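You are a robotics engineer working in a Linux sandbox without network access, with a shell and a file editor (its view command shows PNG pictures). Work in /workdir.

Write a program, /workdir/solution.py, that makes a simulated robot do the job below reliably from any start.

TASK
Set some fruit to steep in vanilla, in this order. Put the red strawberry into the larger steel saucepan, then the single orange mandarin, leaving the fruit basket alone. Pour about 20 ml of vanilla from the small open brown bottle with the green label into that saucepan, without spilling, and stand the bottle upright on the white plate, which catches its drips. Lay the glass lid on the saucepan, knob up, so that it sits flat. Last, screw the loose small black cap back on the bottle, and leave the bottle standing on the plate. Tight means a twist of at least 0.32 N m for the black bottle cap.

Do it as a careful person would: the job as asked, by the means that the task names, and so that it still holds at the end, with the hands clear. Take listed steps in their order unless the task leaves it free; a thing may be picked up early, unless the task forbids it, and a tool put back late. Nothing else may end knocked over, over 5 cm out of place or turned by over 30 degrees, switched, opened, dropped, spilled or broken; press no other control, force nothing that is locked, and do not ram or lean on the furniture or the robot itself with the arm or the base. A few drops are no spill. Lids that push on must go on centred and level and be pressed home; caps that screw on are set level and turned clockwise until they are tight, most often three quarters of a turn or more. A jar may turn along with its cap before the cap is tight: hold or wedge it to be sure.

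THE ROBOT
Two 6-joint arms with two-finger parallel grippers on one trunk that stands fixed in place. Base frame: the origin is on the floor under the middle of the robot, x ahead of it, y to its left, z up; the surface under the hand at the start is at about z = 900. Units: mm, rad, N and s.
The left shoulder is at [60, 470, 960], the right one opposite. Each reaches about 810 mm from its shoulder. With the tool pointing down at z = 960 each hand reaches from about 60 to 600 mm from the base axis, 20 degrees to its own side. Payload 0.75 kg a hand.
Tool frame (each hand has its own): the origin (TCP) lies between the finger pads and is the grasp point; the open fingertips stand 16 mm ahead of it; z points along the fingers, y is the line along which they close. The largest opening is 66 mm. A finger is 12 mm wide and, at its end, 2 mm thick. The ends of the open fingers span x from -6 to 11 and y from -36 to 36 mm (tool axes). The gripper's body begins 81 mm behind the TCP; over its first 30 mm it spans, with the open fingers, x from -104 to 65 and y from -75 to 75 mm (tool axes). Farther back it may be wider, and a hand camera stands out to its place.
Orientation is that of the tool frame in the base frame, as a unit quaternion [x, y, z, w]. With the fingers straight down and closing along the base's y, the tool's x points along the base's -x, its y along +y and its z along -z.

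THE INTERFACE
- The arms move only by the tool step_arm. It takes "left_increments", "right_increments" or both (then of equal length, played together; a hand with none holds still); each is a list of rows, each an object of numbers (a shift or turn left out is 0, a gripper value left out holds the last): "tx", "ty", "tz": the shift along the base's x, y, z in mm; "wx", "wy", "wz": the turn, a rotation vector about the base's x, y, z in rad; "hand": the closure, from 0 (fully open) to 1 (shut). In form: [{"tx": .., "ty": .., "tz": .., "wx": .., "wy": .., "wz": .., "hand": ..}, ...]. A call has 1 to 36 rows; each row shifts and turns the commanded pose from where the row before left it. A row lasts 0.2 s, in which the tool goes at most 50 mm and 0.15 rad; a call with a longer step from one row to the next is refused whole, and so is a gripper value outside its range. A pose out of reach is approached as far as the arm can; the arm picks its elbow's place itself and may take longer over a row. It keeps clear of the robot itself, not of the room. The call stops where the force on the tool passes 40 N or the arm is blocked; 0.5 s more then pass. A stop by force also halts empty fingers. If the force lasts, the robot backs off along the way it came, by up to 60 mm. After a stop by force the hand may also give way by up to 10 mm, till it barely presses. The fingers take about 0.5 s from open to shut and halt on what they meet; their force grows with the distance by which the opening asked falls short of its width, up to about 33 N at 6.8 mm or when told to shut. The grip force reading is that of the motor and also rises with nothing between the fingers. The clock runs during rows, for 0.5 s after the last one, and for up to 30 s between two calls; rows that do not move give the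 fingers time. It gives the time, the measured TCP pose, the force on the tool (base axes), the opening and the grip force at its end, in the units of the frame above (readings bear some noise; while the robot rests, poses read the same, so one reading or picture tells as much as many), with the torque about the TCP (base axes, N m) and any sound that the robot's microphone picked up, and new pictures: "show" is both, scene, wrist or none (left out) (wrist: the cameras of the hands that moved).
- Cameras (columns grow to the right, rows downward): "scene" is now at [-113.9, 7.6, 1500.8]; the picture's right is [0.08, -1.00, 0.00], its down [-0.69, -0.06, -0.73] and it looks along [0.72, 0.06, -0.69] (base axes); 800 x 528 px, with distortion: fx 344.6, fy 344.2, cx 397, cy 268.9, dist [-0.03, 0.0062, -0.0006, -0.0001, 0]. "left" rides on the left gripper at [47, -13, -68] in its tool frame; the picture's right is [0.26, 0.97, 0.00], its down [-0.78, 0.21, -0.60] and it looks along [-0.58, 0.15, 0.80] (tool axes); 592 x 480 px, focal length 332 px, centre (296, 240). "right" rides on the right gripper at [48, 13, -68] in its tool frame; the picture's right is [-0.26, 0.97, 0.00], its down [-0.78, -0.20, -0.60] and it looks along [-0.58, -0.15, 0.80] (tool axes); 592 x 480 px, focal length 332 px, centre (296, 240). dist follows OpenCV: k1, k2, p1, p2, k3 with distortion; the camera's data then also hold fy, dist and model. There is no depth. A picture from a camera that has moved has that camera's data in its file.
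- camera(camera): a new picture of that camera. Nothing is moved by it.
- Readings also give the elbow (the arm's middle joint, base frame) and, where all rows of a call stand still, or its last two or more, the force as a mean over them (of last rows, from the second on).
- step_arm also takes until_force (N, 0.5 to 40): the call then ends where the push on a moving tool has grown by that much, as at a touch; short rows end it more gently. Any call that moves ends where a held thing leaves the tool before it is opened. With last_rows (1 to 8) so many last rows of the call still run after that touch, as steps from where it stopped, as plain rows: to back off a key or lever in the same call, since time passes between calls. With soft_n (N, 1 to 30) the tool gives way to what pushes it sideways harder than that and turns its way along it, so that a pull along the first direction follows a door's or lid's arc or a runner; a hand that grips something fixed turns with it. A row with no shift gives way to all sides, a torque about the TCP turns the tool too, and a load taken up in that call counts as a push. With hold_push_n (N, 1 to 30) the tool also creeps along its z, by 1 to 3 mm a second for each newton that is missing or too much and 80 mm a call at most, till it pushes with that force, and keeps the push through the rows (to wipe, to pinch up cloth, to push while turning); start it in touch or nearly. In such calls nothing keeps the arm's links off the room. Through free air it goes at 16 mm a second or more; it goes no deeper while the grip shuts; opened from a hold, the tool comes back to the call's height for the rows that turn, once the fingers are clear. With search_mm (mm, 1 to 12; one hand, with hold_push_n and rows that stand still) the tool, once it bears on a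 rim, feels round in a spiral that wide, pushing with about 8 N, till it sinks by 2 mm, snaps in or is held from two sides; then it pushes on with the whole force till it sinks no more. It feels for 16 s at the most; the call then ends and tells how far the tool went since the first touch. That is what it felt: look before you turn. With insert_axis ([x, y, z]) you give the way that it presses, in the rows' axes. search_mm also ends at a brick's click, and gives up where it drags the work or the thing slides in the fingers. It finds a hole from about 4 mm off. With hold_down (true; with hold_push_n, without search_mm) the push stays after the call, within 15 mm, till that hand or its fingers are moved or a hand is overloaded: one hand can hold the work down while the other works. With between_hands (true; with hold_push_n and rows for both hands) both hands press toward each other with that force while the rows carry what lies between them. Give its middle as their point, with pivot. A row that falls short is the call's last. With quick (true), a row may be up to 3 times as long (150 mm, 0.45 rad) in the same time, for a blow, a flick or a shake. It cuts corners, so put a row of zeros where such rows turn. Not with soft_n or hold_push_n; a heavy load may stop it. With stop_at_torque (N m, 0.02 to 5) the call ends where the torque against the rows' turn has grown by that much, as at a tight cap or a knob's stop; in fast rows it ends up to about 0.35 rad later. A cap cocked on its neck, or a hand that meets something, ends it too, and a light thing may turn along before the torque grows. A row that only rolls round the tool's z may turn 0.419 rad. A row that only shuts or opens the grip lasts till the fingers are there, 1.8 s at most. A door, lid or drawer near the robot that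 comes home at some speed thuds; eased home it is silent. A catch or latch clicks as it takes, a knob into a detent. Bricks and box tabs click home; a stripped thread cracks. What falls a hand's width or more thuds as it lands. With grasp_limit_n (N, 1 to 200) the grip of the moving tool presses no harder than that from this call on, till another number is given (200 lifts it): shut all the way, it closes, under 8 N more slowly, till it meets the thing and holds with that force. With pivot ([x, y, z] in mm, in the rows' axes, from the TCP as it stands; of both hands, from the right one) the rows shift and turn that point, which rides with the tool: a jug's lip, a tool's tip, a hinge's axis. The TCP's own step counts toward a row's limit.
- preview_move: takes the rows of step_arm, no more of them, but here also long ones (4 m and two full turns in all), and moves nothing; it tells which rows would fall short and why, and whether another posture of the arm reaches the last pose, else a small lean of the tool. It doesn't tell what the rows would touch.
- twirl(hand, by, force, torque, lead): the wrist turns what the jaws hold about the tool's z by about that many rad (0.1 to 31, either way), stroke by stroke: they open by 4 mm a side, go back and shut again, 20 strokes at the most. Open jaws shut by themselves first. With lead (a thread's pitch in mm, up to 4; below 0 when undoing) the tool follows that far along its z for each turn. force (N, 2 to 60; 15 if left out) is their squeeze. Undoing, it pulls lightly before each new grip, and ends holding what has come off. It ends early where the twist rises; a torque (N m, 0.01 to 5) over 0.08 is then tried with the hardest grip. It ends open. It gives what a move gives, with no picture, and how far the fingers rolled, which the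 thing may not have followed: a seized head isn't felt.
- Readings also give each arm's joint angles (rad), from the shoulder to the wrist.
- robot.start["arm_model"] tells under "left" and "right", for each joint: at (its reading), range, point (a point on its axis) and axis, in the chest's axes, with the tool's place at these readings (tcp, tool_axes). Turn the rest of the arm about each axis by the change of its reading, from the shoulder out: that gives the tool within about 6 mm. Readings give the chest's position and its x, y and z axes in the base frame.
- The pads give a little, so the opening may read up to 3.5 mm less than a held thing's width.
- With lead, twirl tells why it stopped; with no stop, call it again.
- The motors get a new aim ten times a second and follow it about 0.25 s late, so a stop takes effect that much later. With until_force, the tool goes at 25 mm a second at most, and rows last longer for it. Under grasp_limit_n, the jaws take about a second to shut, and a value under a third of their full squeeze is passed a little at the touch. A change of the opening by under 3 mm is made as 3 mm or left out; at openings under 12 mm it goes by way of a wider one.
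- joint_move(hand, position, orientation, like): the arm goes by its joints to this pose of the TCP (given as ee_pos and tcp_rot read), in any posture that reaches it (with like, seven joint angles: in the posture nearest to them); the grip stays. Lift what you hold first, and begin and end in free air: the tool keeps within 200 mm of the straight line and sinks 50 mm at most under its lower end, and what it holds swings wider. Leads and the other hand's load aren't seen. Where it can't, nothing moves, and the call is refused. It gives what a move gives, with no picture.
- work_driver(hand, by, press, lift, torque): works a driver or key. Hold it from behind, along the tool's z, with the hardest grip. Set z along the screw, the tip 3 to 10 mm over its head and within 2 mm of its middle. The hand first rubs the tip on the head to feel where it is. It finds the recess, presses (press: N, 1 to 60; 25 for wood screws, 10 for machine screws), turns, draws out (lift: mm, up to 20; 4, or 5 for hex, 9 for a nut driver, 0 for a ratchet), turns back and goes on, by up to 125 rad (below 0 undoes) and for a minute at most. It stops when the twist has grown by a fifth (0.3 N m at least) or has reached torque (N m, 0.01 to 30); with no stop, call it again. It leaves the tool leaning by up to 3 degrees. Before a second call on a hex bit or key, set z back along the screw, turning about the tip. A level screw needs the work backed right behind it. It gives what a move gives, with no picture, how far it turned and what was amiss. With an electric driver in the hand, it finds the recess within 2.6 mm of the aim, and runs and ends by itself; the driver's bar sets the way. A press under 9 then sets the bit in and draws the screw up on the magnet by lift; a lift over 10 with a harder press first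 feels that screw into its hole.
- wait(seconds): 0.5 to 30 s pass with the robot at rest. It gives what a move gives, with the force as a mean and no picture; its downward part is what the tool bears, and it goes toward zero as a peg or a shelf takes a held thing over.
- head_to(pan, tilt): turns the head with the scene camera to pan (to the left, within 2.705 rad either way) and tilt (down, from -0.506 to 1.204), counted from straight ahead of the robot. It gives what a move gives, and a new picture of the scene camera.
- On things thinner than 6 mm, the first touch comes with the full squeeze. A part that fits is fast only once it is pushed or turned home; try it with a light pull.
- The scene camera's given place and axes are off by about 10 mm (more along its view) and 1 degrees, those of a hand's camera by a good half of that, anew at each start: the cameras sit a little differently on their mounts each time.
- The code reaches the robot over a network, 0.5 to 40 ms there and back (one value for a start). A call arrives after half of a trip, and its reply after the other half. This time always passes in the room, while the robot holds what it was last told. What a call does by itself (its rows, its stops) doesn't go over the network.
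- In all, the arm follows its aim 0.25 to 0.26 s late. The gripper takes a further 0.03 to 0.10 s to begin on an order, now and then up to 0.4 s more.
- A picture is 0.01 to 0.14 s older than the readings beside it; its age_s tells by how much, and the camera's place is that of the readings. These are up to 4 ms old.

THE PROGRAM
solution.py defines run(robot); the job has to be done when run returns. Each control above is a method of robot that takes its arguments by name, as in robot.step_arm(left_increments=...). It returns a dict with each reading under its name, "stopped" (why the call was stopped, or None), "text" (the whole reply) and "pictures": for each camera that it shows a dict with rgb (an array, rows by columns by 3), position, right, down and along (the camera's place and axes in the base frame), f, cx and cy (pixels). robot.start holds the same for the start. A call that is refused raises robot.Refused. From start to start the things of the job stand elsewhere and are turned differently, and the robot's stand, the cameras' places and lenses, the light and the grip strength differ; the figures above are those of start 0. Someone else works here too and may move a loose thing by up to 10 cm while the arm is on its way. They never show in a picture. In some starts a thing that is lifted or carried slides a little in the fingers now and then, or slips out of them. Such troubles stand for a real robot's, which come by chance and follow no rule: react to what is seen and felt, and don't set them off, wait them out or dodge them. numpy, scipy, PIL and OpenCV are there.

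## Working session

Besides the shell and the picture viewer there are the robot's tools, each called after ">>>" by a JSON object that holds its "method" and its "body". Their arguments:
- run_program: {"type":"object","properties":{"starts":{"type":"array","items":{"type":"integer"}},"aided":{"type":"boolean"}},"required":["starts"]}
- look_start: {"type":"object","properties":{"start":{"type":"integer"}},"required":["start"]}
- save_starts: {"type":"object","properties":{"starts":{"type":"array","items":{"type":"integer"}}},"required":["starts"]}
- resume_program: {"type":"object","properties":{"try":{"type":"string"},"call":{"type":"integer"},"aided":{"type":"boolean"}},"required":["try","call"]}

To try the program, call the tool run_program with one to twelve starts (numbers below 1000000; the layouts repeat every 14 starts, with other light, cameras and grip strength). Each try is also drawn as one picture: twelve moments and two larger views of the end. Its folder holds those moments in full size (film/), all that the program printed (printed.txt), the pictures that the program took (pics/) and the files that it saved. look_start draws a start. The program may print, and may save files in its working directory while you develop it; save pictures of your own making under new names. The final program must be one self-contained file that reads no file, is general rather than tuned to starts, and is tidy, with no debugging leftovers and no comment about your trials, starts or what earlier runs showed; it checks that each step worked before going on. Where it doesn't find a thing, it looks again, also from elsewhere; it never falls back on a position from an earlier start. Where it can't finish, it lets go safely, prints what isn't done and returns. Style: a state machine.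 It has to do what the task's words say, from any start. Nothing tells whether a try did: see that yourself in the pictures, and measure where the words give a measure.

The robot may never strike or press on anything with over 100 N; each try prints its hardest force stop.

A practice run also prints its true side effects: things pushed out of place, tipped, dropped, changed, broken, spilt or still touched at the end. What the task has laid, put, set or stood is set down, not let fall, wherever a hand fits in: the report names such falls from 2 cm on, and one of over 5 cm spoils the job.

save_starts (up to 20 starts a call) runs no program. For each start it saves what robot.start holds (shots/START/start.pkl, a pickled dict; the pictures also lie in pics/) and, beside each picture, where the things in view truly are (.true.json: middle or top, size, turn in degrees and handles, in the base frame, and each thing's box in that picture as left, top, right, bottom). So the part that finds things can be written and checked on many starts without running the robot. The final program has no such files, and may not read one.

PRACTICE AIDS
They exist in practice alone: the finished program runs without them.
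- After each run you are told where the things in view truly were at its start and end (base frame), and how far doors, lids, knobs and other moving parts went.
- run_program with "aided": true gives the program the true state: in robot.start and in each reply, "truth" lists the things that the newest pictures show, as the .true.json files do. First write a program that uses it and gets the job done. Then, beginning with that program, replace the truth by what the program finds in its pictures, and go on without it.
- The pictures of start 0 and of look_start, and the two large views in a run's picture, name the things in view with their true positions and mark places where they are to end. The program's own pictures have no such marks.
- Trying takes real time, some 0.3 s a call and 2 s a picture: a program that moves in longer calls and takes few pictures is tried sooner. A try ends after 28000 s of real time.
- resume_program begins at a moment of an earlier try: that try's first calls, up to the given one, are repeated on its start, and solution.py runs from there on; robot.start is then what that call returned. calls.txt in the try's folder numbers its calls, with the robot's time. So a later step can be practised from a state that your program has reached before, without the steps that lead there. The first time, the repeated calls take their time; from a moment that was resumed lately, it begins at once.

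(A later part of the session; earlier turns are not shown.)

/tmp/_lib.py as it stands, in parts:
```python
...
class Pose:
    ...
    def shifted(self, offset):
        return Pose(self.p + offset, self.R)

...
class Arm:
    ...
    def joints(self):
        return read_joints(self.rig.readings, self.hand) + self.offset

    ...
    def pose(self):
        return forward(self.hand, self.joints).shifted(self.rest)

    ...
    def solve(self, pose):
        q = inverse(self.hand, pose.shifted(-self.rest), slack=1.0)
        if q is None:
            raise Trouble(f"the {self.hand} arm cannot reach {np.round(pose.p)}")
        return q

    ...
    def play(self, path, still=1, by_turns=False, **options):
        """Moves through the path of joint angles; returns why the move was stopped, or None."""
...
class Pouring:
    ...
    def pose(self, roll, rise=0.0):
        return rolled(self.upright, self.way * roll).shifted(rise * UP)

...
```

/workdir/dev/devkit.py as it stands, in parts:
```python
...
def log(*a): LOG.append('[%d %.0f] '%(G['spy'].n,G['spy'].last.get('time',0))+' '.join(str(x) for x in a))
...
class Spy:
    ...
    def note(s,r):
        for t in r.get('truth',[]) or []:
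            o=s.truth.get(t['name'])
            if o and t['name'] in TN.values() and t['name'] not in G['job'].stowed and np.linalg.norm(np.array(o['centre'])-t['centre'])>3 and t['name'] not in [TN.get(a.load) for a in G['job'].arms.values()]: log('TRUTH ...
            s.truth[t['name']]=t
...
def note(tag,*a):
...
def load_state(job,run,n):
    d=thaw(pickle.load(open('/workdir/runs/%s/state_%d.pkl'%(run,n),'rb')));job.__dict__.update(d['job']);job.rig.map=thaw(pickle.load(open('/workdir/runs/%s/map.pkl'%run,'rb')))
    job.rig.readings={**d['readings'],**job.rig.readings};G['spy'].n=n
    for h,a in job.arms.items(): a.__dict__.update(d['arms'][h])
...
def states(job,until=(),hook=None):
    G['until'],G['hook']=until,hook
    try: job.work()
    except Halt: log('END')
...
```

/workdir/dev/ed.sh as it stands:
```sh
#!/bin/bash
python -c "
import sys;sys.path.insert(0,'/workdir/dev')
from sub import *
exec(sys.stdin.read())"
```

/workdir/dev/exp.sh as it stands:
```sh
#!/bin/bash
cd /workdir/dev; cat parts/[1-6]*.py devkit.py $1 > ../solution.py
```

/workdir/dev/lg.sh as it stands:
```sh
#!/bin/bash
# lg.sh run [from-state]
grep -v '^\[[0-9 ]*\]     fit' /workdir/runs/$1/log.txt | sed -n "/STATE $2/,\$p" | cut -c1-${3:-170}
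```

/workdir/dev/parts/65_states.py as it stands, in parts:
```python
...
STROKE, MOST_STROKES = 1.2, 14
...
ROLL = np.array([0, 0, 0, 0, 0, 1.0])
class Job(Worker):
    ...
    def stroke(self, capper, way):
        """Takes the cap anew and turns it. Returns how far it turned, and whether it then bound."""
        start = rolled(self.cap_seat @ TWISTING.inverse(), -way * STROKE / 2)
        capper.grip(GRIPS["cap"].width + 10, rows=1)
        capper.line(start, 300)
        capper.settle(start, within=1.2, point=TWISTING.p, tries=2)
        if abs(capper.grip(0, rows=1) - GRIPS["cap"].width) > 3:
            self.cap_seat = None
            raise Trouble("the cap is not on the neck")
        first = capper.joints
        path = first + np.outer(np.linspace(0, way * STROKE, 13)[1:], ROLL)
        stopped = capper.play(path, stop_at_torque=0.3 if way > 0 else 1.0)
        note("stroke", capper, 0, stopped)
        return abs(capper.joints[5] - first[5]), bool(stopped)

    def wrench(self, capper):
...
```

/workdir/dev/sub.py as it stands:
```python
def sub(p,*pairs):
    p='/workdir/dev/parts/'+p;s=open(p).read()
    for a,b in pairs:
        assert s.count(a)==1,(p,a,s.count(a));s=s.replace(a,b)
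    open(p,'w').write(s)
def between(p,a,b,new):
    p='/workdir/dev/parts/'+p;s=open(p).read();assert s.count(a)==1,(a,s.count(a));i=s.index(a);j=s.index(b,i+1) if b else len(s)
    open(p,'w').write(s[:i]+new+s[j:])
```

```bash
cd /workdir/dev; cat > an.sh <<'E'
#!/bin/bash
# an.sh RUN : anomalies
for d in /workdir/runs/$1*; do echo "== $(basename $d)"; grep -E 'TROUBLE|TRUTH moved|descended|glance|STOP' $d/log.txt | grep -v 'passed its limit\|torque' | sed 's/tcp.*//' | cut -c1-${2:-130}; done
E
chmod +x an.sh; ./an.sh 033; ./lg.sh 033_start19 take_lid | head -32
```

```text
== 033_start19
[53 92] TRUTH moved saucepan [693.0, 30.0, 949.0] [690.0, 23.0, 949.0] 0 
[54 96] TRUTH moved saucepan [690.0, 23.0, 949.0] [653.0, 39.0, 949.0] 0 
[98 163]   descended fall 9 [ 0.3 -1.7 -0.1] [ 0.4  0.5 -0.1]
[99 164] TRUTH moved strawberry [605.0, 18.0, 933.0] [613.0, 11.0, 927.0] 0 
[126 205]   descended fall 14 [-1.   1.1  3.1] [ 0.4  0.6 -0.1]
[127 206] TRUTH moved mandarin [575.0, 42.0, 938.0] [580.0, 39.0, 928.0] 0 
[188 305] STOP stopped in row 9 (left hand): the held thing left the tool; the commanded pose is now the measu spans [505, 462]
[188 305] TROUBLE lay_lid the left arm was stopped: stopped in row 9 (left hand): the held thing left the tool; the commanded pose
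[289 450] TRUTH moved black bottle cap [349.0, -49.0, 1028.0] [349.0, -49.0, 1033.0] 3 
[290 453] TRUTH moved black bottle cap [349.0, -49.0, 1033.0] [349.0, -50.0, 1030.0] 4 
[330 509] TRUTH moved black bottle cap [348.0, -50.0, 1026.0] [369.0, -15.0, 1025.0] 1 
[337 518] TRUTH moved vanilla extract bottle [370.0, -15.0, 968.0] [367.0, -11.0, 968.0] 0 
[337 518] TRUTH moved black bottle cap [370.0, -15.0, 1025.0] [367.0, -11.0, 1025.0] 0 
== 033_start6
[58 98] TRUTH moved saucepan [692.0, 79.0, 949.0] [681.0, 83.0, 949.0] 0 
[106 165]   descended fall 6 [-0.  -2.7 -0.2] [-0.2  0.2 -0. ]
[107 167] TRUTH moved strawberry [633.0, 63.0, 930.0] [611.0, 76.0, 920.0] 97 
[137 215]   descended fall 22 [-2.3  0.7  8.8] [ 0.1 -0.2 -0.5]
[138 216] TRUTH moved mandarin [579.0, 99.0, 942.0] [587.0, 90.0, 928.0] 0 
[139 219] TRUTH moved saucepan [679.0, 84.0, 949.0] [676.0, 85.0, 949.0] 0 
[139 219] TRUTH moved mandarin [587.0, 90.0, 928.0] [584.0, 92.0, 928.0] 0 
[275 426] TRUTH moved black bottle cap [355.0, 52.0, 1028.0] [355.0, 51.0, 1035.0] 1 
[277 427] TRUTH moved black bottle cap [355.0, 51.0, 1035.0] [355.0, 52.0, 1028.0] 0 
[290 446] TRUTH moved black bottle cap [355.0, 54.0, 1029.0] [355.0, 53.0, 1026.0] 1 
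[349 504] TRUTH moved black bottle cap [354.0, 53.0, 1025.0] [363.0, 42.0, 1030.0] 2 
[350 506] TRUTH moved black bottle cap [363.0, 42.0, 1030.0] [362.0, 39.0, 1025.0] 1 
== 033_start7
[53 94] TRUTH moved saucepan [698.0, 15.0, 949.0] [699.0, 7.0, 949.0] 0 
[54 97] TRUTH moved saucepan [699.0, 7.0, 949.0] [658.0, 24.0, 949.0] 0 
[70 122] TRUTH moved strawberry [329.0, -232.0, 922.0] [328.0, -229.0, 922.0] 0 
[102 165]   descended fall 20 [-0.3  0.4  1.4] [0.5 0.7 0. ]
[103 167] TRUTH moved strawberry [609.0, 20.0, 946.0] [592.0, 45.0, 921.0] 97 
[130 207]   descended fall 24 [ 0.6 -0.7 -1.7] [ 0.7  0.6 -0.2]
[131 209] TRUTH moved mandarin [608.0, 4.0, 956.0] [608.0, -3.0, 928.0] 0 
[179 297] TRUTH moved saucepan lid [400.0, 228.0, 929.0] [450.0, 201.0, 929.0] 0 
[180 297] TRUTH moved saucepan lid [450.0, 201.0, 929.0] [453.0, 200.0, 929.0] 0 
[180 297] TROUBLE take_lid the lid is not where it was
[181 298] TRUTH moved saucepan lid [453.0, 200.0, 929.0] [462.0, 195.0, 929.0] 0 
[257 400] TRUTH moved black bottle cap [325.0, -16.0, 914.0] [325.0, -13.0, 915.0] 0 
[323 492] TRUTH moved black bottle cap [355.0, -52.0, 1027.0] [355.0, -53.0, 1031.0] 1 
[343 505] TRUTH moved black bottle cap [355.0, -53.0, 1031.0] [354.0, -52.0, 1028.0] 1 
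[345 507] TRUTH moved black bottle cap [354.0, -52.0, 1028.0] [354.0, -54.0, 1031.0] 1 
[371 539] TRUTH moved black bottle cap [353.0, -53.0, 1027.0] [379.0, -18.0, 1036.0] 1 
[372 541] TRUTH moved black bottle cap [379.0, -18.0, 1036.0] [379.0, -18.0, 1028.0] 1 
[373 542] TRUTH moved vanilla extract bottle [378.0, -19.0, 971.0] [378.0, -20.0, 968.0] 0 
[373 542] TRUTH moved black bottle cap [379.0, -18.0, 1028.0] [378.0, -20.0, 1025.0] 0 
== 033_start9
[56 100] TRUTH moved saucepan [693.0, -20.0, 949.0] [691.0, -9.0, 949.0] 0 
[57 104] TRUTH moved saucepan [691.0, -9.0, 949.0] [663.0, -38.0, 949.0] 0 
[82 141]   descended fall 22 [ 0.6  2.  -0.3] [-0.2  0.3 -0.1]
[83 144] TRUTH moved strawberry [614.0, -39.0, 949.0] [623.0, -24.0, 927.0] 0 
[132 222]   descended fall 26 [0.4 0.1 1.8] [-0.2  0.1 -0.2]
[133 224] TRUTH moved mandarin [586.0, -43.0, 951.0] [594.0, -36.0, 928.0] 0 
[300 500] TRUTH moved black bottle cap [388.0, -71.0, 1028.0] [387.0, -72.0, 1031.0] 1 
[302 503] TRUTH moved black bottle cap [387.0, -72.0, 1031.0] [388.0, -72.0, 1028.0] 0 
[307 512] TRUTH moved black bottle cap [388.0, -72.0, 1028.0] [388.0, -72.0, 1034.0] 1 
[309 514] TRUTH moved black bottle cap [388.0, -72.0, 1034.0] [388.0, -72.0, 1028.0] 0 
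[316 524] TRUTH moved black bottle cap [387.0, -74.0, 1031.0] [387.0, -73.0, 1028.0] 0 
[359 589] TRUTH moved black bottle cap [387.0, -72.0, 1025.0] [393.0, -62.0, 1028.0] 1 
[360 590] TRUTH moved black bottle cap [393.0, -62.0, 1028.0] [393.0, -59.0, 1025.0] 1 
[171 280] STATE take_lid
[176 290]   sight lid [378.1 231.7 900. ] truth ([383.0, 231.0, 929.0], 0) [1685]
[179 294]   align lid True [-0.3 -1.2 -0.2] [0.1 0.  0. ] 0.93 1.00 ([383.0, 231.0, 929.0], 0)
[180 296]   settled left [-1.9 -1.3  0.4] [ 0.1 -0.2  0.3] 0
[182 298]   align lid False [ 0.6 -0.2  0.6] [-0.4  0.1  0.1] 0.78 1.00 ([383.0, 231.0, 929.0], 0)
[183 299]   settled left [-0.5  0.6 -1. ] [-0.1  0.5  0. ] 1
[184 300]   took lid left w40.0 tilt 48 [-0.7  0.7 -0.9] [-0.1  0.4 -0.1]
[186 302]   hold lid w40.0 [ 0.1 -0.   0.3] [ 0.1 -0.3 -0.1] 0.78 0.75 False ([384.0, 231.0, 943.0], 1)
[186 302] STATE lay_lid
[188 305] STOP stopped in row 9 (left hand): the held thing left the tool; the commanded pose is now the measu spans [505, 462]
[188 305] TROUBLE lay_lid the left arm was stopped: stopped in row 9 (left hand): the held thing left the tool; the commanded pose is now the measured one
[188 305] STATE recover
[191 309] STATE take_lid
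[193 313]   sight lid [379.3 232.1 900. ] truth ([384.0, 231.0, 929.0], 0) [1543]
[197 319]   align lid True [-1.3 -1.3 -1. ] [ 0.2 -0.1 -0.1] 0.95 1.00 ([384.0, 231.0, 929.0], 0)
[198 321]   settled left [-0.  -0.7  0. ] [-0.3  0.1  0.1] 0
[200 322]   align lid False [1.  0.9 0.3] [-0.4 -0.4 -0.3] 0.79 1.00 ([384.0, 231.0, 929.0], 0)
[202 324]   settled left [ 0.7 -0.2  0.8] [-0.2 -0.1  0.2] 2
[203 326]   took lid left w39.6 tilt 48 [ 0.5 -0.9  0.6] [-0.1  0.1  0.2]
[205 327]   hold lid w39.6 [-0.   0.3 -0.2] [ 0.1 -0.2 -0.1] 0.78 0.72 False ([386.0, 232.0, 947.0], 1)
[205 327] STATE lay_lid
[209 334]   sight pan [565.8  49.2 900. ] truth ([653.0, 39.0, 949.0], 0, -5.0) [644]
[214 345]   sight pan [565.8  49.1 900. ] truth ([653.0, 39.0, 949.0], 0, -5.0) [1562]
[216 350]   lid seen [  1.    4.7 103.1] [ 1.  -0.5  0. ] 0.68 0.67 ([571.0, 51.0, 1032.0], 1)
[222 356]   settled left [-0.1 -0.9  0.2] [-0.5 -0.2 -0.2] 4
[223 356]   lid seen [-0.8  0.1 97.5] [ 0.7 -0.5  0. ] 0.53 0.66 ([570.0, 48.0, 1026.0], 0)
[224 359]   lowered lid [-0.3  1.7  0.8] [0.3 0.6 0.3]
[225 359]   lid seen [ 1.  -0.8 86.4] [ 0.2 -0.7  0. ] 0.69 0.67 ([571.0, 46.0, 1016.0], 0)
[228 363]   lid seen [ 0.8 -0.9 86. ] [ 0.5 -0.5  0. ] 0.75 0.81 ([571.0, 46.0, 1015.0], 0)
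[228 363] STATE take_cap
[231 373]   sight cap [422.1  -6.1 906. ] truth ([425.0, -8.0, 914.0], 0) [1043]
[234 376]   align cap True [ 1.2 -0.8 -3.3] [-0.3  0.2 -0. ] 1.00 1.00 ([425.0, -8.0, 914.0], 0)
```

```bash
cd /workdir/dev; ./lg.sh 033_start7 seat_cap 150 | grep -v 'TRUTH' | sed 's/ b \[.*\]//' | head -50; ./lg.sh 033_start9 seat_cap 150 | grep -v 'TRUTH' | sed 's/ b \[.*\]//' | head -60
```

```text
[273 426] STATE seat_cap
[274 429]   settled left [ 0.4 -0.7  1.8] [-0.1 -0.2 -0. ] 0
[275 430]   shifted [355.  -51.7 905.1] [355. -52. 906.]
[280 440]   mouth [ 355.1  -54.3 1030.4] [ 0.3 -2.8  1.7] 0.61 2.00 ([356.0, -51.0, 968.0], 1)
[281 440]   hold cap w25.9 [ 0.7  0.2 -2.5] [0. 0. 0.] 0.60 0.54 True ([342.0, -66.0, 1067.0], 1)
[287 448]   settled right [-0.2  0.2 -3. ] [ 0.4 -0.3  0. ] 4
[293 453]   settled right [ 0.3 -0.4 -3.7] [ 0.1 -0.1 -0.1] 4
[296 455]   seating [-0.4 -2.9 -1.5] cap-bottle [ 0.  2. 70.] tilts 2 0 yaws -177.0 179.0
[299 457]   seating [-0.1 -2.1 -2.7] cap-bottle [ 0.  2. 69.] tilts 1 1 yaws -177.0 179.0
[302 460]   seating [  0.5   0.2 -13.2] cap-bottle [ 0.  0. 59.] tilts 0 0 yaws -178.0 179.0
[303 462] STATE tighten_cap
[307 467]   settled right [-1.2 -0.8 -2.4] [ 0.1 -0.1  0. ] 1
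[310 471]   stroke q5 -1.55 w 25.6 twist 0.00 -> 0.10 cap-bottle [-1.  1. 59.] tilts 0 0 yaws 114.0 179.0 False
[314 477]   settled right [-1.4 -1.1 -0.7] [-0.1  0.3 -0.2] 1
[317 481]   stroke q5 -1.55 w 25.8 twist 0.00 -> 0.04 cap-bottle [-1.  0. 58.] tilts 0 0 yaws 47.0 179.0 False
[321 487]   settled right [-0.1 -0.3  1.1] [ 0.5 -0.3 -0.3] 1
[323 492] STOP stopped in row 13 (right hand): the force on the tool passed its limit at 40 N (the readings ar spans [582, 524]
[324 492]   stroke q5 -1.59 w 25.8 twist 0.00 -> -0.07 cap-bottle [ 0.  1. 57.] tilts 1 1 yaws -21.0 178.0 True
[326 493]   stroke q5 -1.58 w 25.8 twist 0.00 -> 0.10 cap-bottle [ 0.  1. 57.] tilts 1 1 yaws -22.0 178.0 False
[328 494]   stroke q5 -1.55 w 25.8 twist 0.00 -> 0.01 cap-bottle [ 0.  1. 57.] tilts 1 1 yaws -23.0 178.0 False
[330 496]   stroke q5 -1.53 w 25.8 twist 0.00 -> 0.09 cap-bottle [ 0.  1. 57.] tilts 1 1 yaws -24.0 178.0 False
[332 497]   stroke q5 -1.51 w 25.8 twist 0.00 -> 0.04 cap-bottle [ 0.  1. 57.] tilts 1 1 yaws -26.0 178.0 False
[334 498]   stroke q5 -1.49 w 25.8 twist 0.00 -> 0.13 cap-bottle [ 0.  1. 57.] tilts 1 1 yaws -27.0 178.0 False
[336 500]   stroke q5 -1.47 w 25.8 twist 0.00 -> 0.10 cap-bottle [ 0.  1. 57.] tilts 1 1 yaws -28.0 178.0 False
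[338 501]   stroke q5 -1.45 w 25.8 twist 0.00 -> 0.04 cap-bottle [ 0.  1. 58.] tilts 1 1 yaws -29.0 178.0 False
[340 502]   stroke q5 -1.44 w 25.8 twist 0.00 -> 0.13 cap-bottle [-1.  1. 58.] tilts 1 1 yaws -30.0 178.0 False
[342 504]   stroke q5 -1.42 w 25.8 twist 0.00 -> 0.02 cap-bottle [ 0.  1. 58.] tilts 1 1 yaws -31.0 178.0 False
[344 505]   stroke q5 -1.39 w 25.8 twist 0.00 -> 0.10 cap-bottle [-1.  1. 57.] tilts 1 1 yaws -32.0 179.0 False
[346 507]   stroke q5 -1.37 w 25.8 twist 0.00 -> 0.04 cap-bottle [-1.  1. 57.] tilts 1 1 yaws -34.0 178.0 False
[348 508]   stroke q5 -1.35 w 25.8 twist 0.00 -> 0.08 cap-bottle [ 0.  1. 57.] tilts 1 1 yaws -35.0 178.0 False
[350 509]   stroke q5 -1.34 w 25.8 twist 0.00 -> 0.03 cap-bottle [ 0.  1. 57.] tilts 1 1 yaws -36.0 178.0 False
[352 511]   stroke q5 -1.32 w 25.8 twist 0.00 -> 0.06 cap-bottle [ 0.  1. 58.] tilts 1 1 yaws -37.0 178.0 False
[356 518]   settled right [-2.2  0.2 -0.8] [ 0.6 -0.3 -0. ] 1
[358 522] STOP stopped in row 11 (right hand): the torque grew by the amount asked; the commanded pose is now  spans [583, 524]
[359 522]   stroke q5 -1.79 w 25.4 twist 0.00 -> -0.19 cap-bottle [ 0.  1. 56.] tilts 1 1 yaws -92.0 178.0 True
[361 523]   stroke q5 -1.79 w 25.4 twist 0.00 -> 0.11 cap-bottle [-1.  1. 57.] tilts 1 1 yaws -92.0 178.0 False
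[363 525]   stroke q5 -1.78 w 25.4 twist 0.00 -> 0.28 cap-bottle [-1.  0. 57.] tilts 1 1 yaws -92.0 178.0 False
[365 526]   stroke q5 -1.77 w 25.4 twist 0.00 -> 0.48 cap-bottle [-1.  1. 56.] tilts 1 1 yaws -92.0 178.0 False
[367 527]   stroke q5 -1.76 w 25.4 twist 0.00 -> 0.56 cap-bottle [ 0.  1. 57.] tilts 1 1 yaws -93.0 178.0 False
[367 527] STATE leave_bottle
[371 539]   settled left [-0.6 -0.4 -6.6] [ 0.6  0.  -0.1] 0
[372 541]   shifted [377.4 -21.  907.4] [376.9 -21.  906. ]
[374 544] STATE inspect
[377 554]   sight bottle [378.  -21.9 906. ] truth ([378.0, -20.0, 968.0], 0) [812]
[274 464] STATE seat_cap
[275 466]   settled left [ 1.3 -1.1  0.1] [ 0.1 -0.4  0.1] 0
[276 468]   shifted [392.3 -70.8 907.2] [391.7 -70.6 906. ]
[280 478]   mouth [ 392.1  -72.1 1030.6] [ 0.5 -1.2 -0.1] 0.60 2.00 ([387.0, -72.0, 968.0], 0)
[281 478]   hold cap w26.0 [ 0.4  0.  -1.5] [-0.1 -0.5 -0. ] 0.75 0.52 True ([370.0, -82.0, 1070.0], 1)
[283 481]   settled right [-0.4  0.3 -1.4] [ 0.1  0.1 -0.2] 1
[287 484]   settled right [ 0.4 -0.3 -0.7] [ 0.1 -0.1 -0.1] 3
[290 486]   seating [ 1.6 -1.7 -1.5] cap-bottle [ 0.  2. 70.] tilts 2 0 yaws 175.0 -115.0
[293 489]   seating [  0.3  -0.5 -12.6] cap-bottle [ 1.  0. 60.] tilts 0 0 yaws 173.0 -115.0
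[294 491] STATE tighten_cap
[298 496]   settled right [ 0.7 -0.7 -2. ] [ 0.1 -0.1 -0.1] 1
[301 500]   stroke q5 -1.40 w 25.6 twist 0.00 -> 0.10 cap-bottle [-1.  0. 63.] tilts 1 0 yaws 104.0 -115.0 False
[305 507]   settled right [-1.2  0.   1.5] [ 0.4 -0.1 -0.1] 1
[308 512]   stroke q5 -1.40 w 25.6 twist 0.00 -> 0.07 cap-bottle [ 0.  0. 66.] tilts 1 0 yaws 35.0 -115.0 False
[312 518]   settled right [-0.6  0.1 -1. ] [-0.1  0.1  0. ] 1
[315 523]   stroke q5 -1.40 w 25.6 twist 0.00 -> 0.03 cap-bottle [ 0. -1. 63.] tilts 1 0 yaws -34.0 -116.0 False
[319 529]   settled right [-0.4 -1.5 -1.1] [-0.3  0.2 -0.2] 1
[322 533]   stroke q5 -1.41 w 25.6 twist 0.00 -> 0.07 cap-bottle [ 0.  0. 59.] tilts 0 0 yaws -102.0 -116.0 False
[326 539]   settled right [ 0.  -1.5  3.6] [ 0.  -0.  -0.1] 1
[329 543]   stroke q5 -1.41 w 25.6 twist 0.00 -> 0.08 cap-bottle [ 0.  0. 59.] tilts 1 1 yaws -170.0 -116.0 False
[332 549]   settled right [ 0.  -0.7  0.6] [ 0.3 -0.2 -0.1] 1
[335 553]   stroke q5 -1.41 w 25.6 twist 0.00 -> 0.13 cap-bottle [ 0.  0. 58.] tilts 1 0 yaws 122.0 -116.0 False
[339 560]   settled right [ 0.8 -0.7  0.1] [-0.  -0.2 -0.1] 1
[342 564]   stroke q5 -1.40 w 25.6 twist 0.00 -> 0.09 cap-bottle [ 0.  0. 57.] tilts 0 0 yaws 54.0 -116.0 False
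[346 570]   settled right [ 0.4 -0.3 -5.6] [ 0.1 -0.1 -0.1] 1
[348 574] STOP stopped in row 9 (right hand): the torque grew by the amount asked; the commanded pose is now t spans [590, 513]
[349 574]   stroke q5 -1.80 w 25.2 twist 0.00 -> -0.09 cap-bottle [ 0.  0. 57.] tilts 0 0 yaws 8.0 -118.0 True
[351 576]   stroke q5 -1.80 w 25.2 twist 0.00 -> 0.10 cap-bottle [ 0.  0. 57.] tilts 0 0 yaws 7.0 -118.0 False
[353 577]   stroke q5 -1.79 w 25.2 twist 0.00 -> 0.36 cap-bottle [ 0.  0. 57.] tilts 0 0 yaws 7.0 -118.0 False
[355 578]   stroke q5 -1.78 w 25.2 twist 0.00 -> 0.53 cap-bottle [ 0.  0. 57.] tilts 0 0 yaws 7.0 -118.0 False
[355 578] STATE leave_bottle
[359 589]   settled left [ 1.3  0.3 -0.4] [-0.3 -0.2  0.3] 0
[360 590]   shifted [398.3 -60.1 906.8] [400.  -60.6 906. ]
[362 594] STATE inspect
[365 603]   sight bottle [396.  -60.4 906. ] truth ([391.0, -61.0, 968.0], 0) [1154]
```

```bash
cd /workdir/dev; ./ed.sh <<'E'
sub('65_states.py',
('''        path = first + np.outer(np.linspace(0, way * STROKE, 13)[1:], ROLL)
        stopped = capper.play(path, stop_at_torque=0.3 if way > 0 else 1.0)
        note("stroke", capper, 0, stopped)
        return abs(capper.joints[5] - first[5]), bool(stopped)
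''','''        press = capper.solve(capper.pose.shifted(-1.5 * (way > 0) * self.cap_seat.R[:, 2])) - first
        path = first + press + np.outer(np.linspace(0, way * STROKE, 13), ROLL)
        stopped = capper.play(path, stop_at_torque=0.3 if way > 0 else 1.0)
        note("stroke", capper, 0, stopped)
        return abs(capper.joints[5] - first[5]), bool(stopped) and "force" not in stopped
'''))
E
cat > e22.py <<'E'
def body(job,spy):
    load_state(job,'033_start9',294)
    states(job,until=['leave_bottle'])
E
./exp.sh e22.py; cat e14.py; grep -n 'passed its limit' ../runs/033_start9/log.txt | awk '{print $1,$2,$(NF-1),$NF}' | tr '\n' ';'; grep STATE ../runs/033_start9/log.txt | tr '\n' ' '; sed -n '292,296p' ../runs/033_start9/calls.txt
```

```text
def empty(job,spy):
    arm=job.holder('bottle');job.alone(arm.hand)
    way=G['way']
    spot=polar_pose(arm.hand,0.05*INWARD[arm.hand],380,1060,0).p
    job.travel(arm,Pose(spot,tool_axes(bearing(arm.hand,spot)+0.35*job.side,np.radians(70))))
    job.tip(arm,way,85,40);arm.move(arm.joints+np.outer(np.linspace(0,0.9*way,8)[1:],ROLL));job.rig.call('wait',seconds=7);log('emptied',np.degrees(bottle_tilt(arm.pose,arm.held)))
def body(job,spy):
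    Job.dose0=Job.dose
    def dose(self,arm,watcher,way): G['way']=way;self.dose0(arm,watcher,way)
    Job.dose=dose
    states(job,['stand_bottle'])
    if 'poured' in job.done: say('poured',job.poured);empty(job,spy)
99:[84 145] [593, 505];100:[85 147] [589, 505];171:[199 330] [600, 500];172:[200 333] [600, 500];173:[201 335] [602, 500];174:[202 336] [600, 500];175:[203 338] [599, 499];176:[204 341] [594, 499];177:[205 343] [597, 499];180:[209 354] [600, 592];181:[210 357] [599, 592];182:[211 359] [597, 592];183:[212 360] [595, 593];184:[213 362] [595, 593];185:[214 363] [595, 593];186:[215 364] [593, 593];187:[216 365] [591, 593];188:[217 367] [589, 593];189:[218 368] [588, 593];190:[219 369] [587, 593];[0 0] STATE calibrate [16 22] STATE survey [43 63] STATE draw_pan [59 108] STATE draw_pan [62 111] STATE take_fruit [74 129] STATE lower_fruit [88 158] STATE take_fruit [110 192] STATE take_fruit [126 214] STATE lower_fruit [136 233] STATE take_bottle [150 255] STATE pour [165 278] STATE stand_bottle [177 300] STATE take_lid [196 326] STATE lay_lid [231 384] STATE take_cap [244 408] STATE hold_bottle [274 464] STATE seat_cap [294 491] STATE tighten_cap [355 578] STATE leave_bottle [362 594] STATE inspect 292 488.8 s camera
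293 489.0 s camera
294 491.0 s step_arm
295 492.0 s step_arm
296 493.9 s step_arm
```

>>> {"method": "resume_program", "body": {"try": "033_start9", "call": 294, "aided": true}}

```text
start 9: the program ran to its end; ended at 770 s after 170 calls; force stops 21, the hardest at 40 N; side effects: mandarin was let fall 2 cm into its place; picture: runs/034_start9/film.png
truly, at the start (base frame, mm): strawberry middle [294.0, -306.0, 922.0], turned -5.0 degrees; saucepan middle [693.0, -20.0, 949.0], turned 0.0 degrees; mandarin middle [563.0, 222.0, 923.0], turned 162.0 degrees; vanilla extract bottle middle [545.0, -209.0, 962.0], turned -132.0 degrees; side plate middle [395.0, -60.0, 910.0], turned -90.0 degrees; saucepan lid middle [362.0, 186.0, 929.0], turned -171.0 degrees; silicone spatula middle [430.0, 450.0, 906.0], turned -90.0 degrees; ramekin middle [650.0, -460.0, 923.0], turned -90.0 degrees; hob power key middle [644.0, 455.0, 903.0], slid to -0.0 (shut 0.0, open 2.0); hob plus key middle [644.0, 492.0, 903.0], slid to -0.0 (shut 0.0, open 2.0); hob minus key middle [644.0, 520.0, 903.0], slid to -0.0 (shut 0.0, open 2.0); back right ring key middle [644.0, 557.0, 903.0], slid to -0.0 (shut 0.0, open 2.0); front right ring key middle [644.0, 583.0, 903.0], slid to -0.0 (shut 0.0, open 2.0); black bottle cap middle [395.0, -112.0, 914.0], turned -90.0 degrees; back left ring key middle [644.0, 609.0, 903.0], slid to -0.0 (shut 0.0, open 2.0)
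truly, at the end (base frame, mm): strawberry middle [635.0, -16.0, 927.0], turned 30.0 degrees; saucepan middle [663.0, -38.0, 949.0], turned 6.0 degrees; mandarin middle [594.0, -36.0, 928.0], turned 114.0 degrees; vanilla extract bottle middle [424.0, -89.0, 968.0], turned -121.0 degrees; side plate middle [395.0, -60.0, 910.0], turned -90.0 degrees; saucepan lid middle [581.0, -48.0, 1016.0], turned 162.0 degrees; silicone spatula middle [430.0, 450.0, 906.0], turned -90.0 degrees; black bottle cap middle [424.0, -89.0, 1025.0], turned 172.0 degrees; ramekin middle [650.0, -460.0, 923.0], turned -90.0 degrees; whisk middle [730.0, -340.0, 927.0], turned 3.0 degrees; top baking drawer middle [495.0, 315.0, 756.0], slid to 0.0 (shut 0.0, open 380.0)
truly, parts that move: hob power key slides from 0 (shut) to 2 (open) mm: -0 at the start, -0 to -0 on the way, -0 at the end; hob plus key slides from 0 (shut) to 2 (open) mm: -0 at the start, -0 to -0 on the way, -0 at the end; hob minus key slides from 0 (shut) to 2 (open) mm: -0 at the start, -0 to -0 on the way, -0 at the end; back right ring key slides from 0 (shut) to 2 (open) mm: -0 at the start, -0 to -0 on the way, -0 at the end; front right ring key slides from 0 (shut) to 2 (open) mm: -0 at the start, -0 to -0 on the way, -0 at the end; back left ring key slides from 0 (shut) to 2 (open) mm: -0 at the start, -0 to -0 on the way, -0 at the end; front left ring key slides from 0 (shut) to 2 (open) mm: -0 at the start, -0 to -0 on the way, -0 at the end; top baking drawer slides from 0 (shut) to 380 (open) mm: 0 at the start, 0 to 0 on the way, 0 at the end
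tighten_cap: the cap is not on the neck
take_cap: the bottle leaves no room to take the cap
take_cap: the cap is not where it was
take_cap: the cap is not where it was
take_cap: the cap is not where it was
take_cap: the cap is not where it was
take_cap: the cap is not where it was
Not done: screw the cap on; leave the bottle on the plate.
sim 770 s, real 322 s
```

```bash
cd /workdir/dev; ./lg.sh 034_start9 tighten_cap 150 | sed 's/ b \[.*\]//; s/tcp.*//' | head -75
```

```text
[294 491] STATE tighten_cap
[298 496]   settled right [-0.  -0.1 -3.1] [-0.2 -0.  -0. ] 1
[300 502] TRUTH moved black bottle cap [388.0, -72.0, 1028.0] [388.0, -73.0, 1031.0] 1 
[301 502]   stroke q5 -1.41 w 25.6 twist 0.00 -> 0.02 cap-bottle [ 0. -1. 63.] tilts 1 0 yaws 104.0 -115.0 False
[302 504] TRUTH moved black bottle cap [388.0, -73.0, 1031.0] [388.0, -72.0, 1028.0] 0 
[304 508]   settled right [-0.4  0.4 -0.4] [ 0.3 -0.2  0.3] 1
[307 513]   stroke q5 -1.41 w 25.6 twist 0.00 -> 0.03 cap-bottle [-1. -1. 59.] tilts 1 1 yaws 36.0 -116.0 False
[311 520]   settled right [-0.1 -0.2 -1.4] [ 0.  -0.2 -0. ] 1
[314 526]   stroke q5 -1.41 w 25.6 twist 0.00 -> 0.10 cap-bottle [ 0. -1. 58.] tilts 0 0 yaws -32.0 -116.0 False
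[318 532]   settled right [ 0.3 -0.6 -1.5] [ 0.3 -0.3 -0.3] 1
[321 539]   stroke q5 -1.41 w 25.6 twist 0.00 -> 0.06 cap-bottle [-1.  0. 58.] tilts 1 1 yaws -100.0 -116.0 False
[325 544]   settled right [-0.6  0.2 -1. ] [ 0.2 -0.1  0. ] 1
[328 550]   stroke q5 -1.43 w 25.8 twist 0.00 -> 0.31 cap-bottle [ 0.  0. 57.] tilts 1 1 yaws -167.0 -117.0 False
[332 556]   settled right [-0.   0.5  0.7] [ 0.3 -0.3  0. ] 1
[334 561] TRUTH moved black bottle cap [388.0, -72.0, 1025.0] [386.0, -75.0, 1028.0] 1 
[334 561] STOP stopped in row 14 (right hand): the force on the tool passed its limit at 40 N (the readings ar spans [588, 513]
[335 561]   stroke q5 -1.47 w 25.8 twist 0.00 -> -0.13 cap-bottle [ 0. -1. 57.] tilts 1 1 yaws 173.0 -120.0 True
[339 568]   settled right [-1.6 -0.3  0.6] [ 0.2 -0.3 -0.1] 1
[341 572] TRUTH moved black bottle cap [386.0, -74.0, 1027.0] [377.0, -70.0, 1026.0] 10 
[341 572] STOP stopped in row 12 (right hand): the held thing left the tool; the commanded pose is now the mea spans [589, 513]
[342 572]   stroke q5 -1.62 w 0.0 twist 0.00 -> 0.00 cap-bottle [-9.  3. 55.] tilts 10 10 yaws 172.0 -121.0 True
[344 573]   stroke q5 -1.60 w 0.0 twist 0.00 -> 0.05 cap-bottle [-9.  3. 55.] tilts 10 10 yaws 172.0 -121.0 False
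[346 575]   stroke q5 -1.58 w 0.0 twist 0.00 -> 0.03 cap-bottle [-9.  3. 55.] tilts 10 10 yaws 172.0 -121.0 False
[348 576]   stroke q5 -1.56 w 0.0 twist 0.00 -> 0.05 cap-bottle [-9.  3. 55.] tilts 10 10 yaws 172.0 -121.0 False
[350 577]   stroke q5 -1.54 w 0.0 twist 0.00 -> 0.09 cap-bottle [-9.  3. 55.] tilts 10 10 yaws 172.0 -121.0 False
[352 579]   stroke q5 -1.52 w 0.0 twist 0.00 -> 0.05 cap-bottle [-9.  3. 55.] tilts 10 10 yaws 172.0 -121.0 False
[354 580]   stroke q5 -1.50 w 0.0 twist 0.00 -> 0.07 cap-bottle [-9.  3. 55.] tilts 10 10 yaws 173.0 -121.0 False
[356 582]   stroke q5 -1.48 w 0.0 twist 0.00 -> 0.07 cap-bottle [-9.  3. 55.] tilts 10 10 yaws 173.0 -121.0 False
[358 583]   stroke q5 -1.46 w 0.0 twist 0.00 -> -0.06 cap-bottle [-9.  3. 55.] tilts 10 10 yaws 173.0 -121.0 False
[360 584]   stroke q5 -1.44 w 0.0 twist 0.00 -> 0.04 cap-bottle [-9.  3. 55.] tilts 10 10 yaws 173.0 -121.0 False
[362 586]   stroke q5 -1.42 w 0.0 twist 0.00 -> 0.06 cap-bottle [-9.  3. 55.] tilts 10 10 yaws 173.0 -121.0 False
[364 587]   stroke q5 -1.41 w 0.0 twist 0.00 -> -0.00 cap-bottle [-9.  3. 55.] tilts 10 10 yaws 173.0 -121.0 False
[366 588]   stroke q5 -1.38 w 0.0 twist 0.00 -> -0.00 cap-bottle [-9.  3. 55.] tilts 10 10 yaws 173.0 -121.0 False
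[368 590]   stroke q5 -1.36 w 0.0 twist 0.00 -> 0.02 cap-bottle [-9.  3. 55.] tilts 10 10 yaws 173.0 -121.0 False
[370 591]   stroke q5 -1.34 w 0.0 twist 0.00 -> 0.06 cap-bottle [-9.  3. 55.] tilts 10 10 yaws 173.0 -121.0 False
[374 599]   settled right [-0.4  0.  -0.5] [ 0.3 -0.3  0. ] 1
[375 600] TRUTH moved black bottle cap [376.0, -70.0, 1026.0] [371.0, -75.0, 1026.0] 10 
[375 600] TROUBLE tighten_cap the cap is not on the neck
[375 600] STATE recover
[380 614] TRUTH moved black bottle cap [374.0, -72.0, 1026.0] [386.0, -57.0, 1027.0] 8 
[380 614]   settled left [-0.5 -1.4 -0.9] [-0.4 -0.3 -0.2] 0
[381 615]   shifted [400.3 -60.6 910. ] [400.  -60.6 906. ]
[382 618] TRUTH moved vanilla extract bottle [394.0, -59.0, 971.0] [403.0, -62.0, 968.0] 0 
[382 618] TRUTH moved black bottle cap [385.0, -57.0, 1026.0] [403.0, -62.0, 1025.0] 0 
[383 620] STATE take_cap
[386 628]   sight cap None truth ([403.0, -62.0, 1025.0], 0) [1516]
[388 635]   sight cap [401.9 -39.  906. ] truth ([403.0, -62.0, 1025.0], 0) [1559]
[389 635] TROUBLE take_cap the bottle leaves no room to take the cap
[389 635] STATE recover
[391 639] STATE take_bottle
[393 646]   sight bottle [407.6 -62.4 906. ] truth ([403.0, -62.0, 968.0], 0) [1168]
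[394 646]   pour options [(np.float64(4.1), 'right', -1, np.float64(-0.7)), (np.float64(4.3), 'right', 1, np.float64(0.7)), (np.float64(4.2), 'left', 
[397 656]   align bottle False [ 1.8 -1.4  0.1] [-0.4  0.4  0.1] 0.73 0.81 ([403.0, -62.0, 968.0], 0)
[398 658]   settled left [-0.  -0.2 -0.4] [ 0.   0.1 -0.2] 0
[400 659]   align bottle False [-2.1  1.1 -1. ] [0.1 0.5 0.1] 0.75 0.70 ([403.0, -62.0, 968.0], 0)
[401 660]   settled left [ 0.5 -0.  -0.8] [ 0.2 -0.1  0.6] 1
[402 662]   took bottle left w46.8 tilt 70 [-0.7 -0.1 -0.7] [ 0.2 -0.3  0.5]
[403 663] TRUTH moved black bottle cap [403.0, -63.0, 1025.0] [402.0, -64.0, 1034.0] 1 
[404 663]   hold bottle w46.8 [-1.1 -0.1 -0.1] [-0.   0.3  0.1] 0.70 0.61 False ([402.0, -63.0, 978.0], 1)
[404 663]   hold bottle w46.8 [6.6 0.4 2.2] [-0.1 -0.1  0.6] 0.45 0.61 False ([402.0, -63.0, 978.0], 1)
[404 663]   hold bottle w46.8 [14.   0.5  6.8] [-0.1 -2.3  0.4] 0.50 0.54 False ([402.0, -63.0, 978.0], 1)
[404 663]   hold bottle w46.8 [26.4  0.2 11.1] [ 0.  -1.6 -0.1] 0.45 0.55 False ([402.0, -63.0, 978.0], 1)
[404 663] STATE stand_bottle
[405 666] TRUTH moved black bottle cap [402.0, -64.0, 1034.0] [402.0, -65.0, 1037.0] 1 
[406 666]   sight plate [399.8 -59.9 900. ] truth ([395.0, -60.0, 910.0], 0) [1152]
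[407 666]   sight cap None truth ([402.0, -65.0, 1037.0], 1) [1346]
[410 672] TRUTH moved black bottle cap [402.0, -65.0, 1040.0] [421.0, -87.0, 1048.0] 1 
[411 672]   hold bottle w46.8 [ 0.3 -0.  -0.2] [-0.  -0.   0.1] 0.68 0.61 False ([421.0, -87.0, 992.0], 1)
[411 672]   hold bottle w46.8 [13.7  0.   6.4] [ 0.  -2.1 -0.1] 0.48 0.54 False ([421.0, -87.0, 992.0], 1)
[411 672]   hold bottle w46.8 [14.   0.3  6.7] [-0.1 -2.1  0.2] 0.52 0.54 False ([421.0, -87.0, 992.0], 1)
[411 672]   hold bottle w46.8 [26.2  0.  10.9] [ 0.1 -1.5 -0.2] 0.44 0.55 False ([421.0, -87.0, 992.0], 1)
[412 674] TRUTH moved black bottle cap [421.0, -87.0, 1048.0] [424.0, -88.0, 1035.0] 1 
[412 674]   settled left [-1.3  0.3 -3.4] [0.6 0.4 0.1] 0
[413 675] TRUTH moved black bottle cap [424.0, -88.0, 1035.0] [424.0, -88.0, 1025.0] 0 
[413 675]   lowered bottle [-1.2 -0.4 -0.3] [-0.2  0.3  0.2]
```

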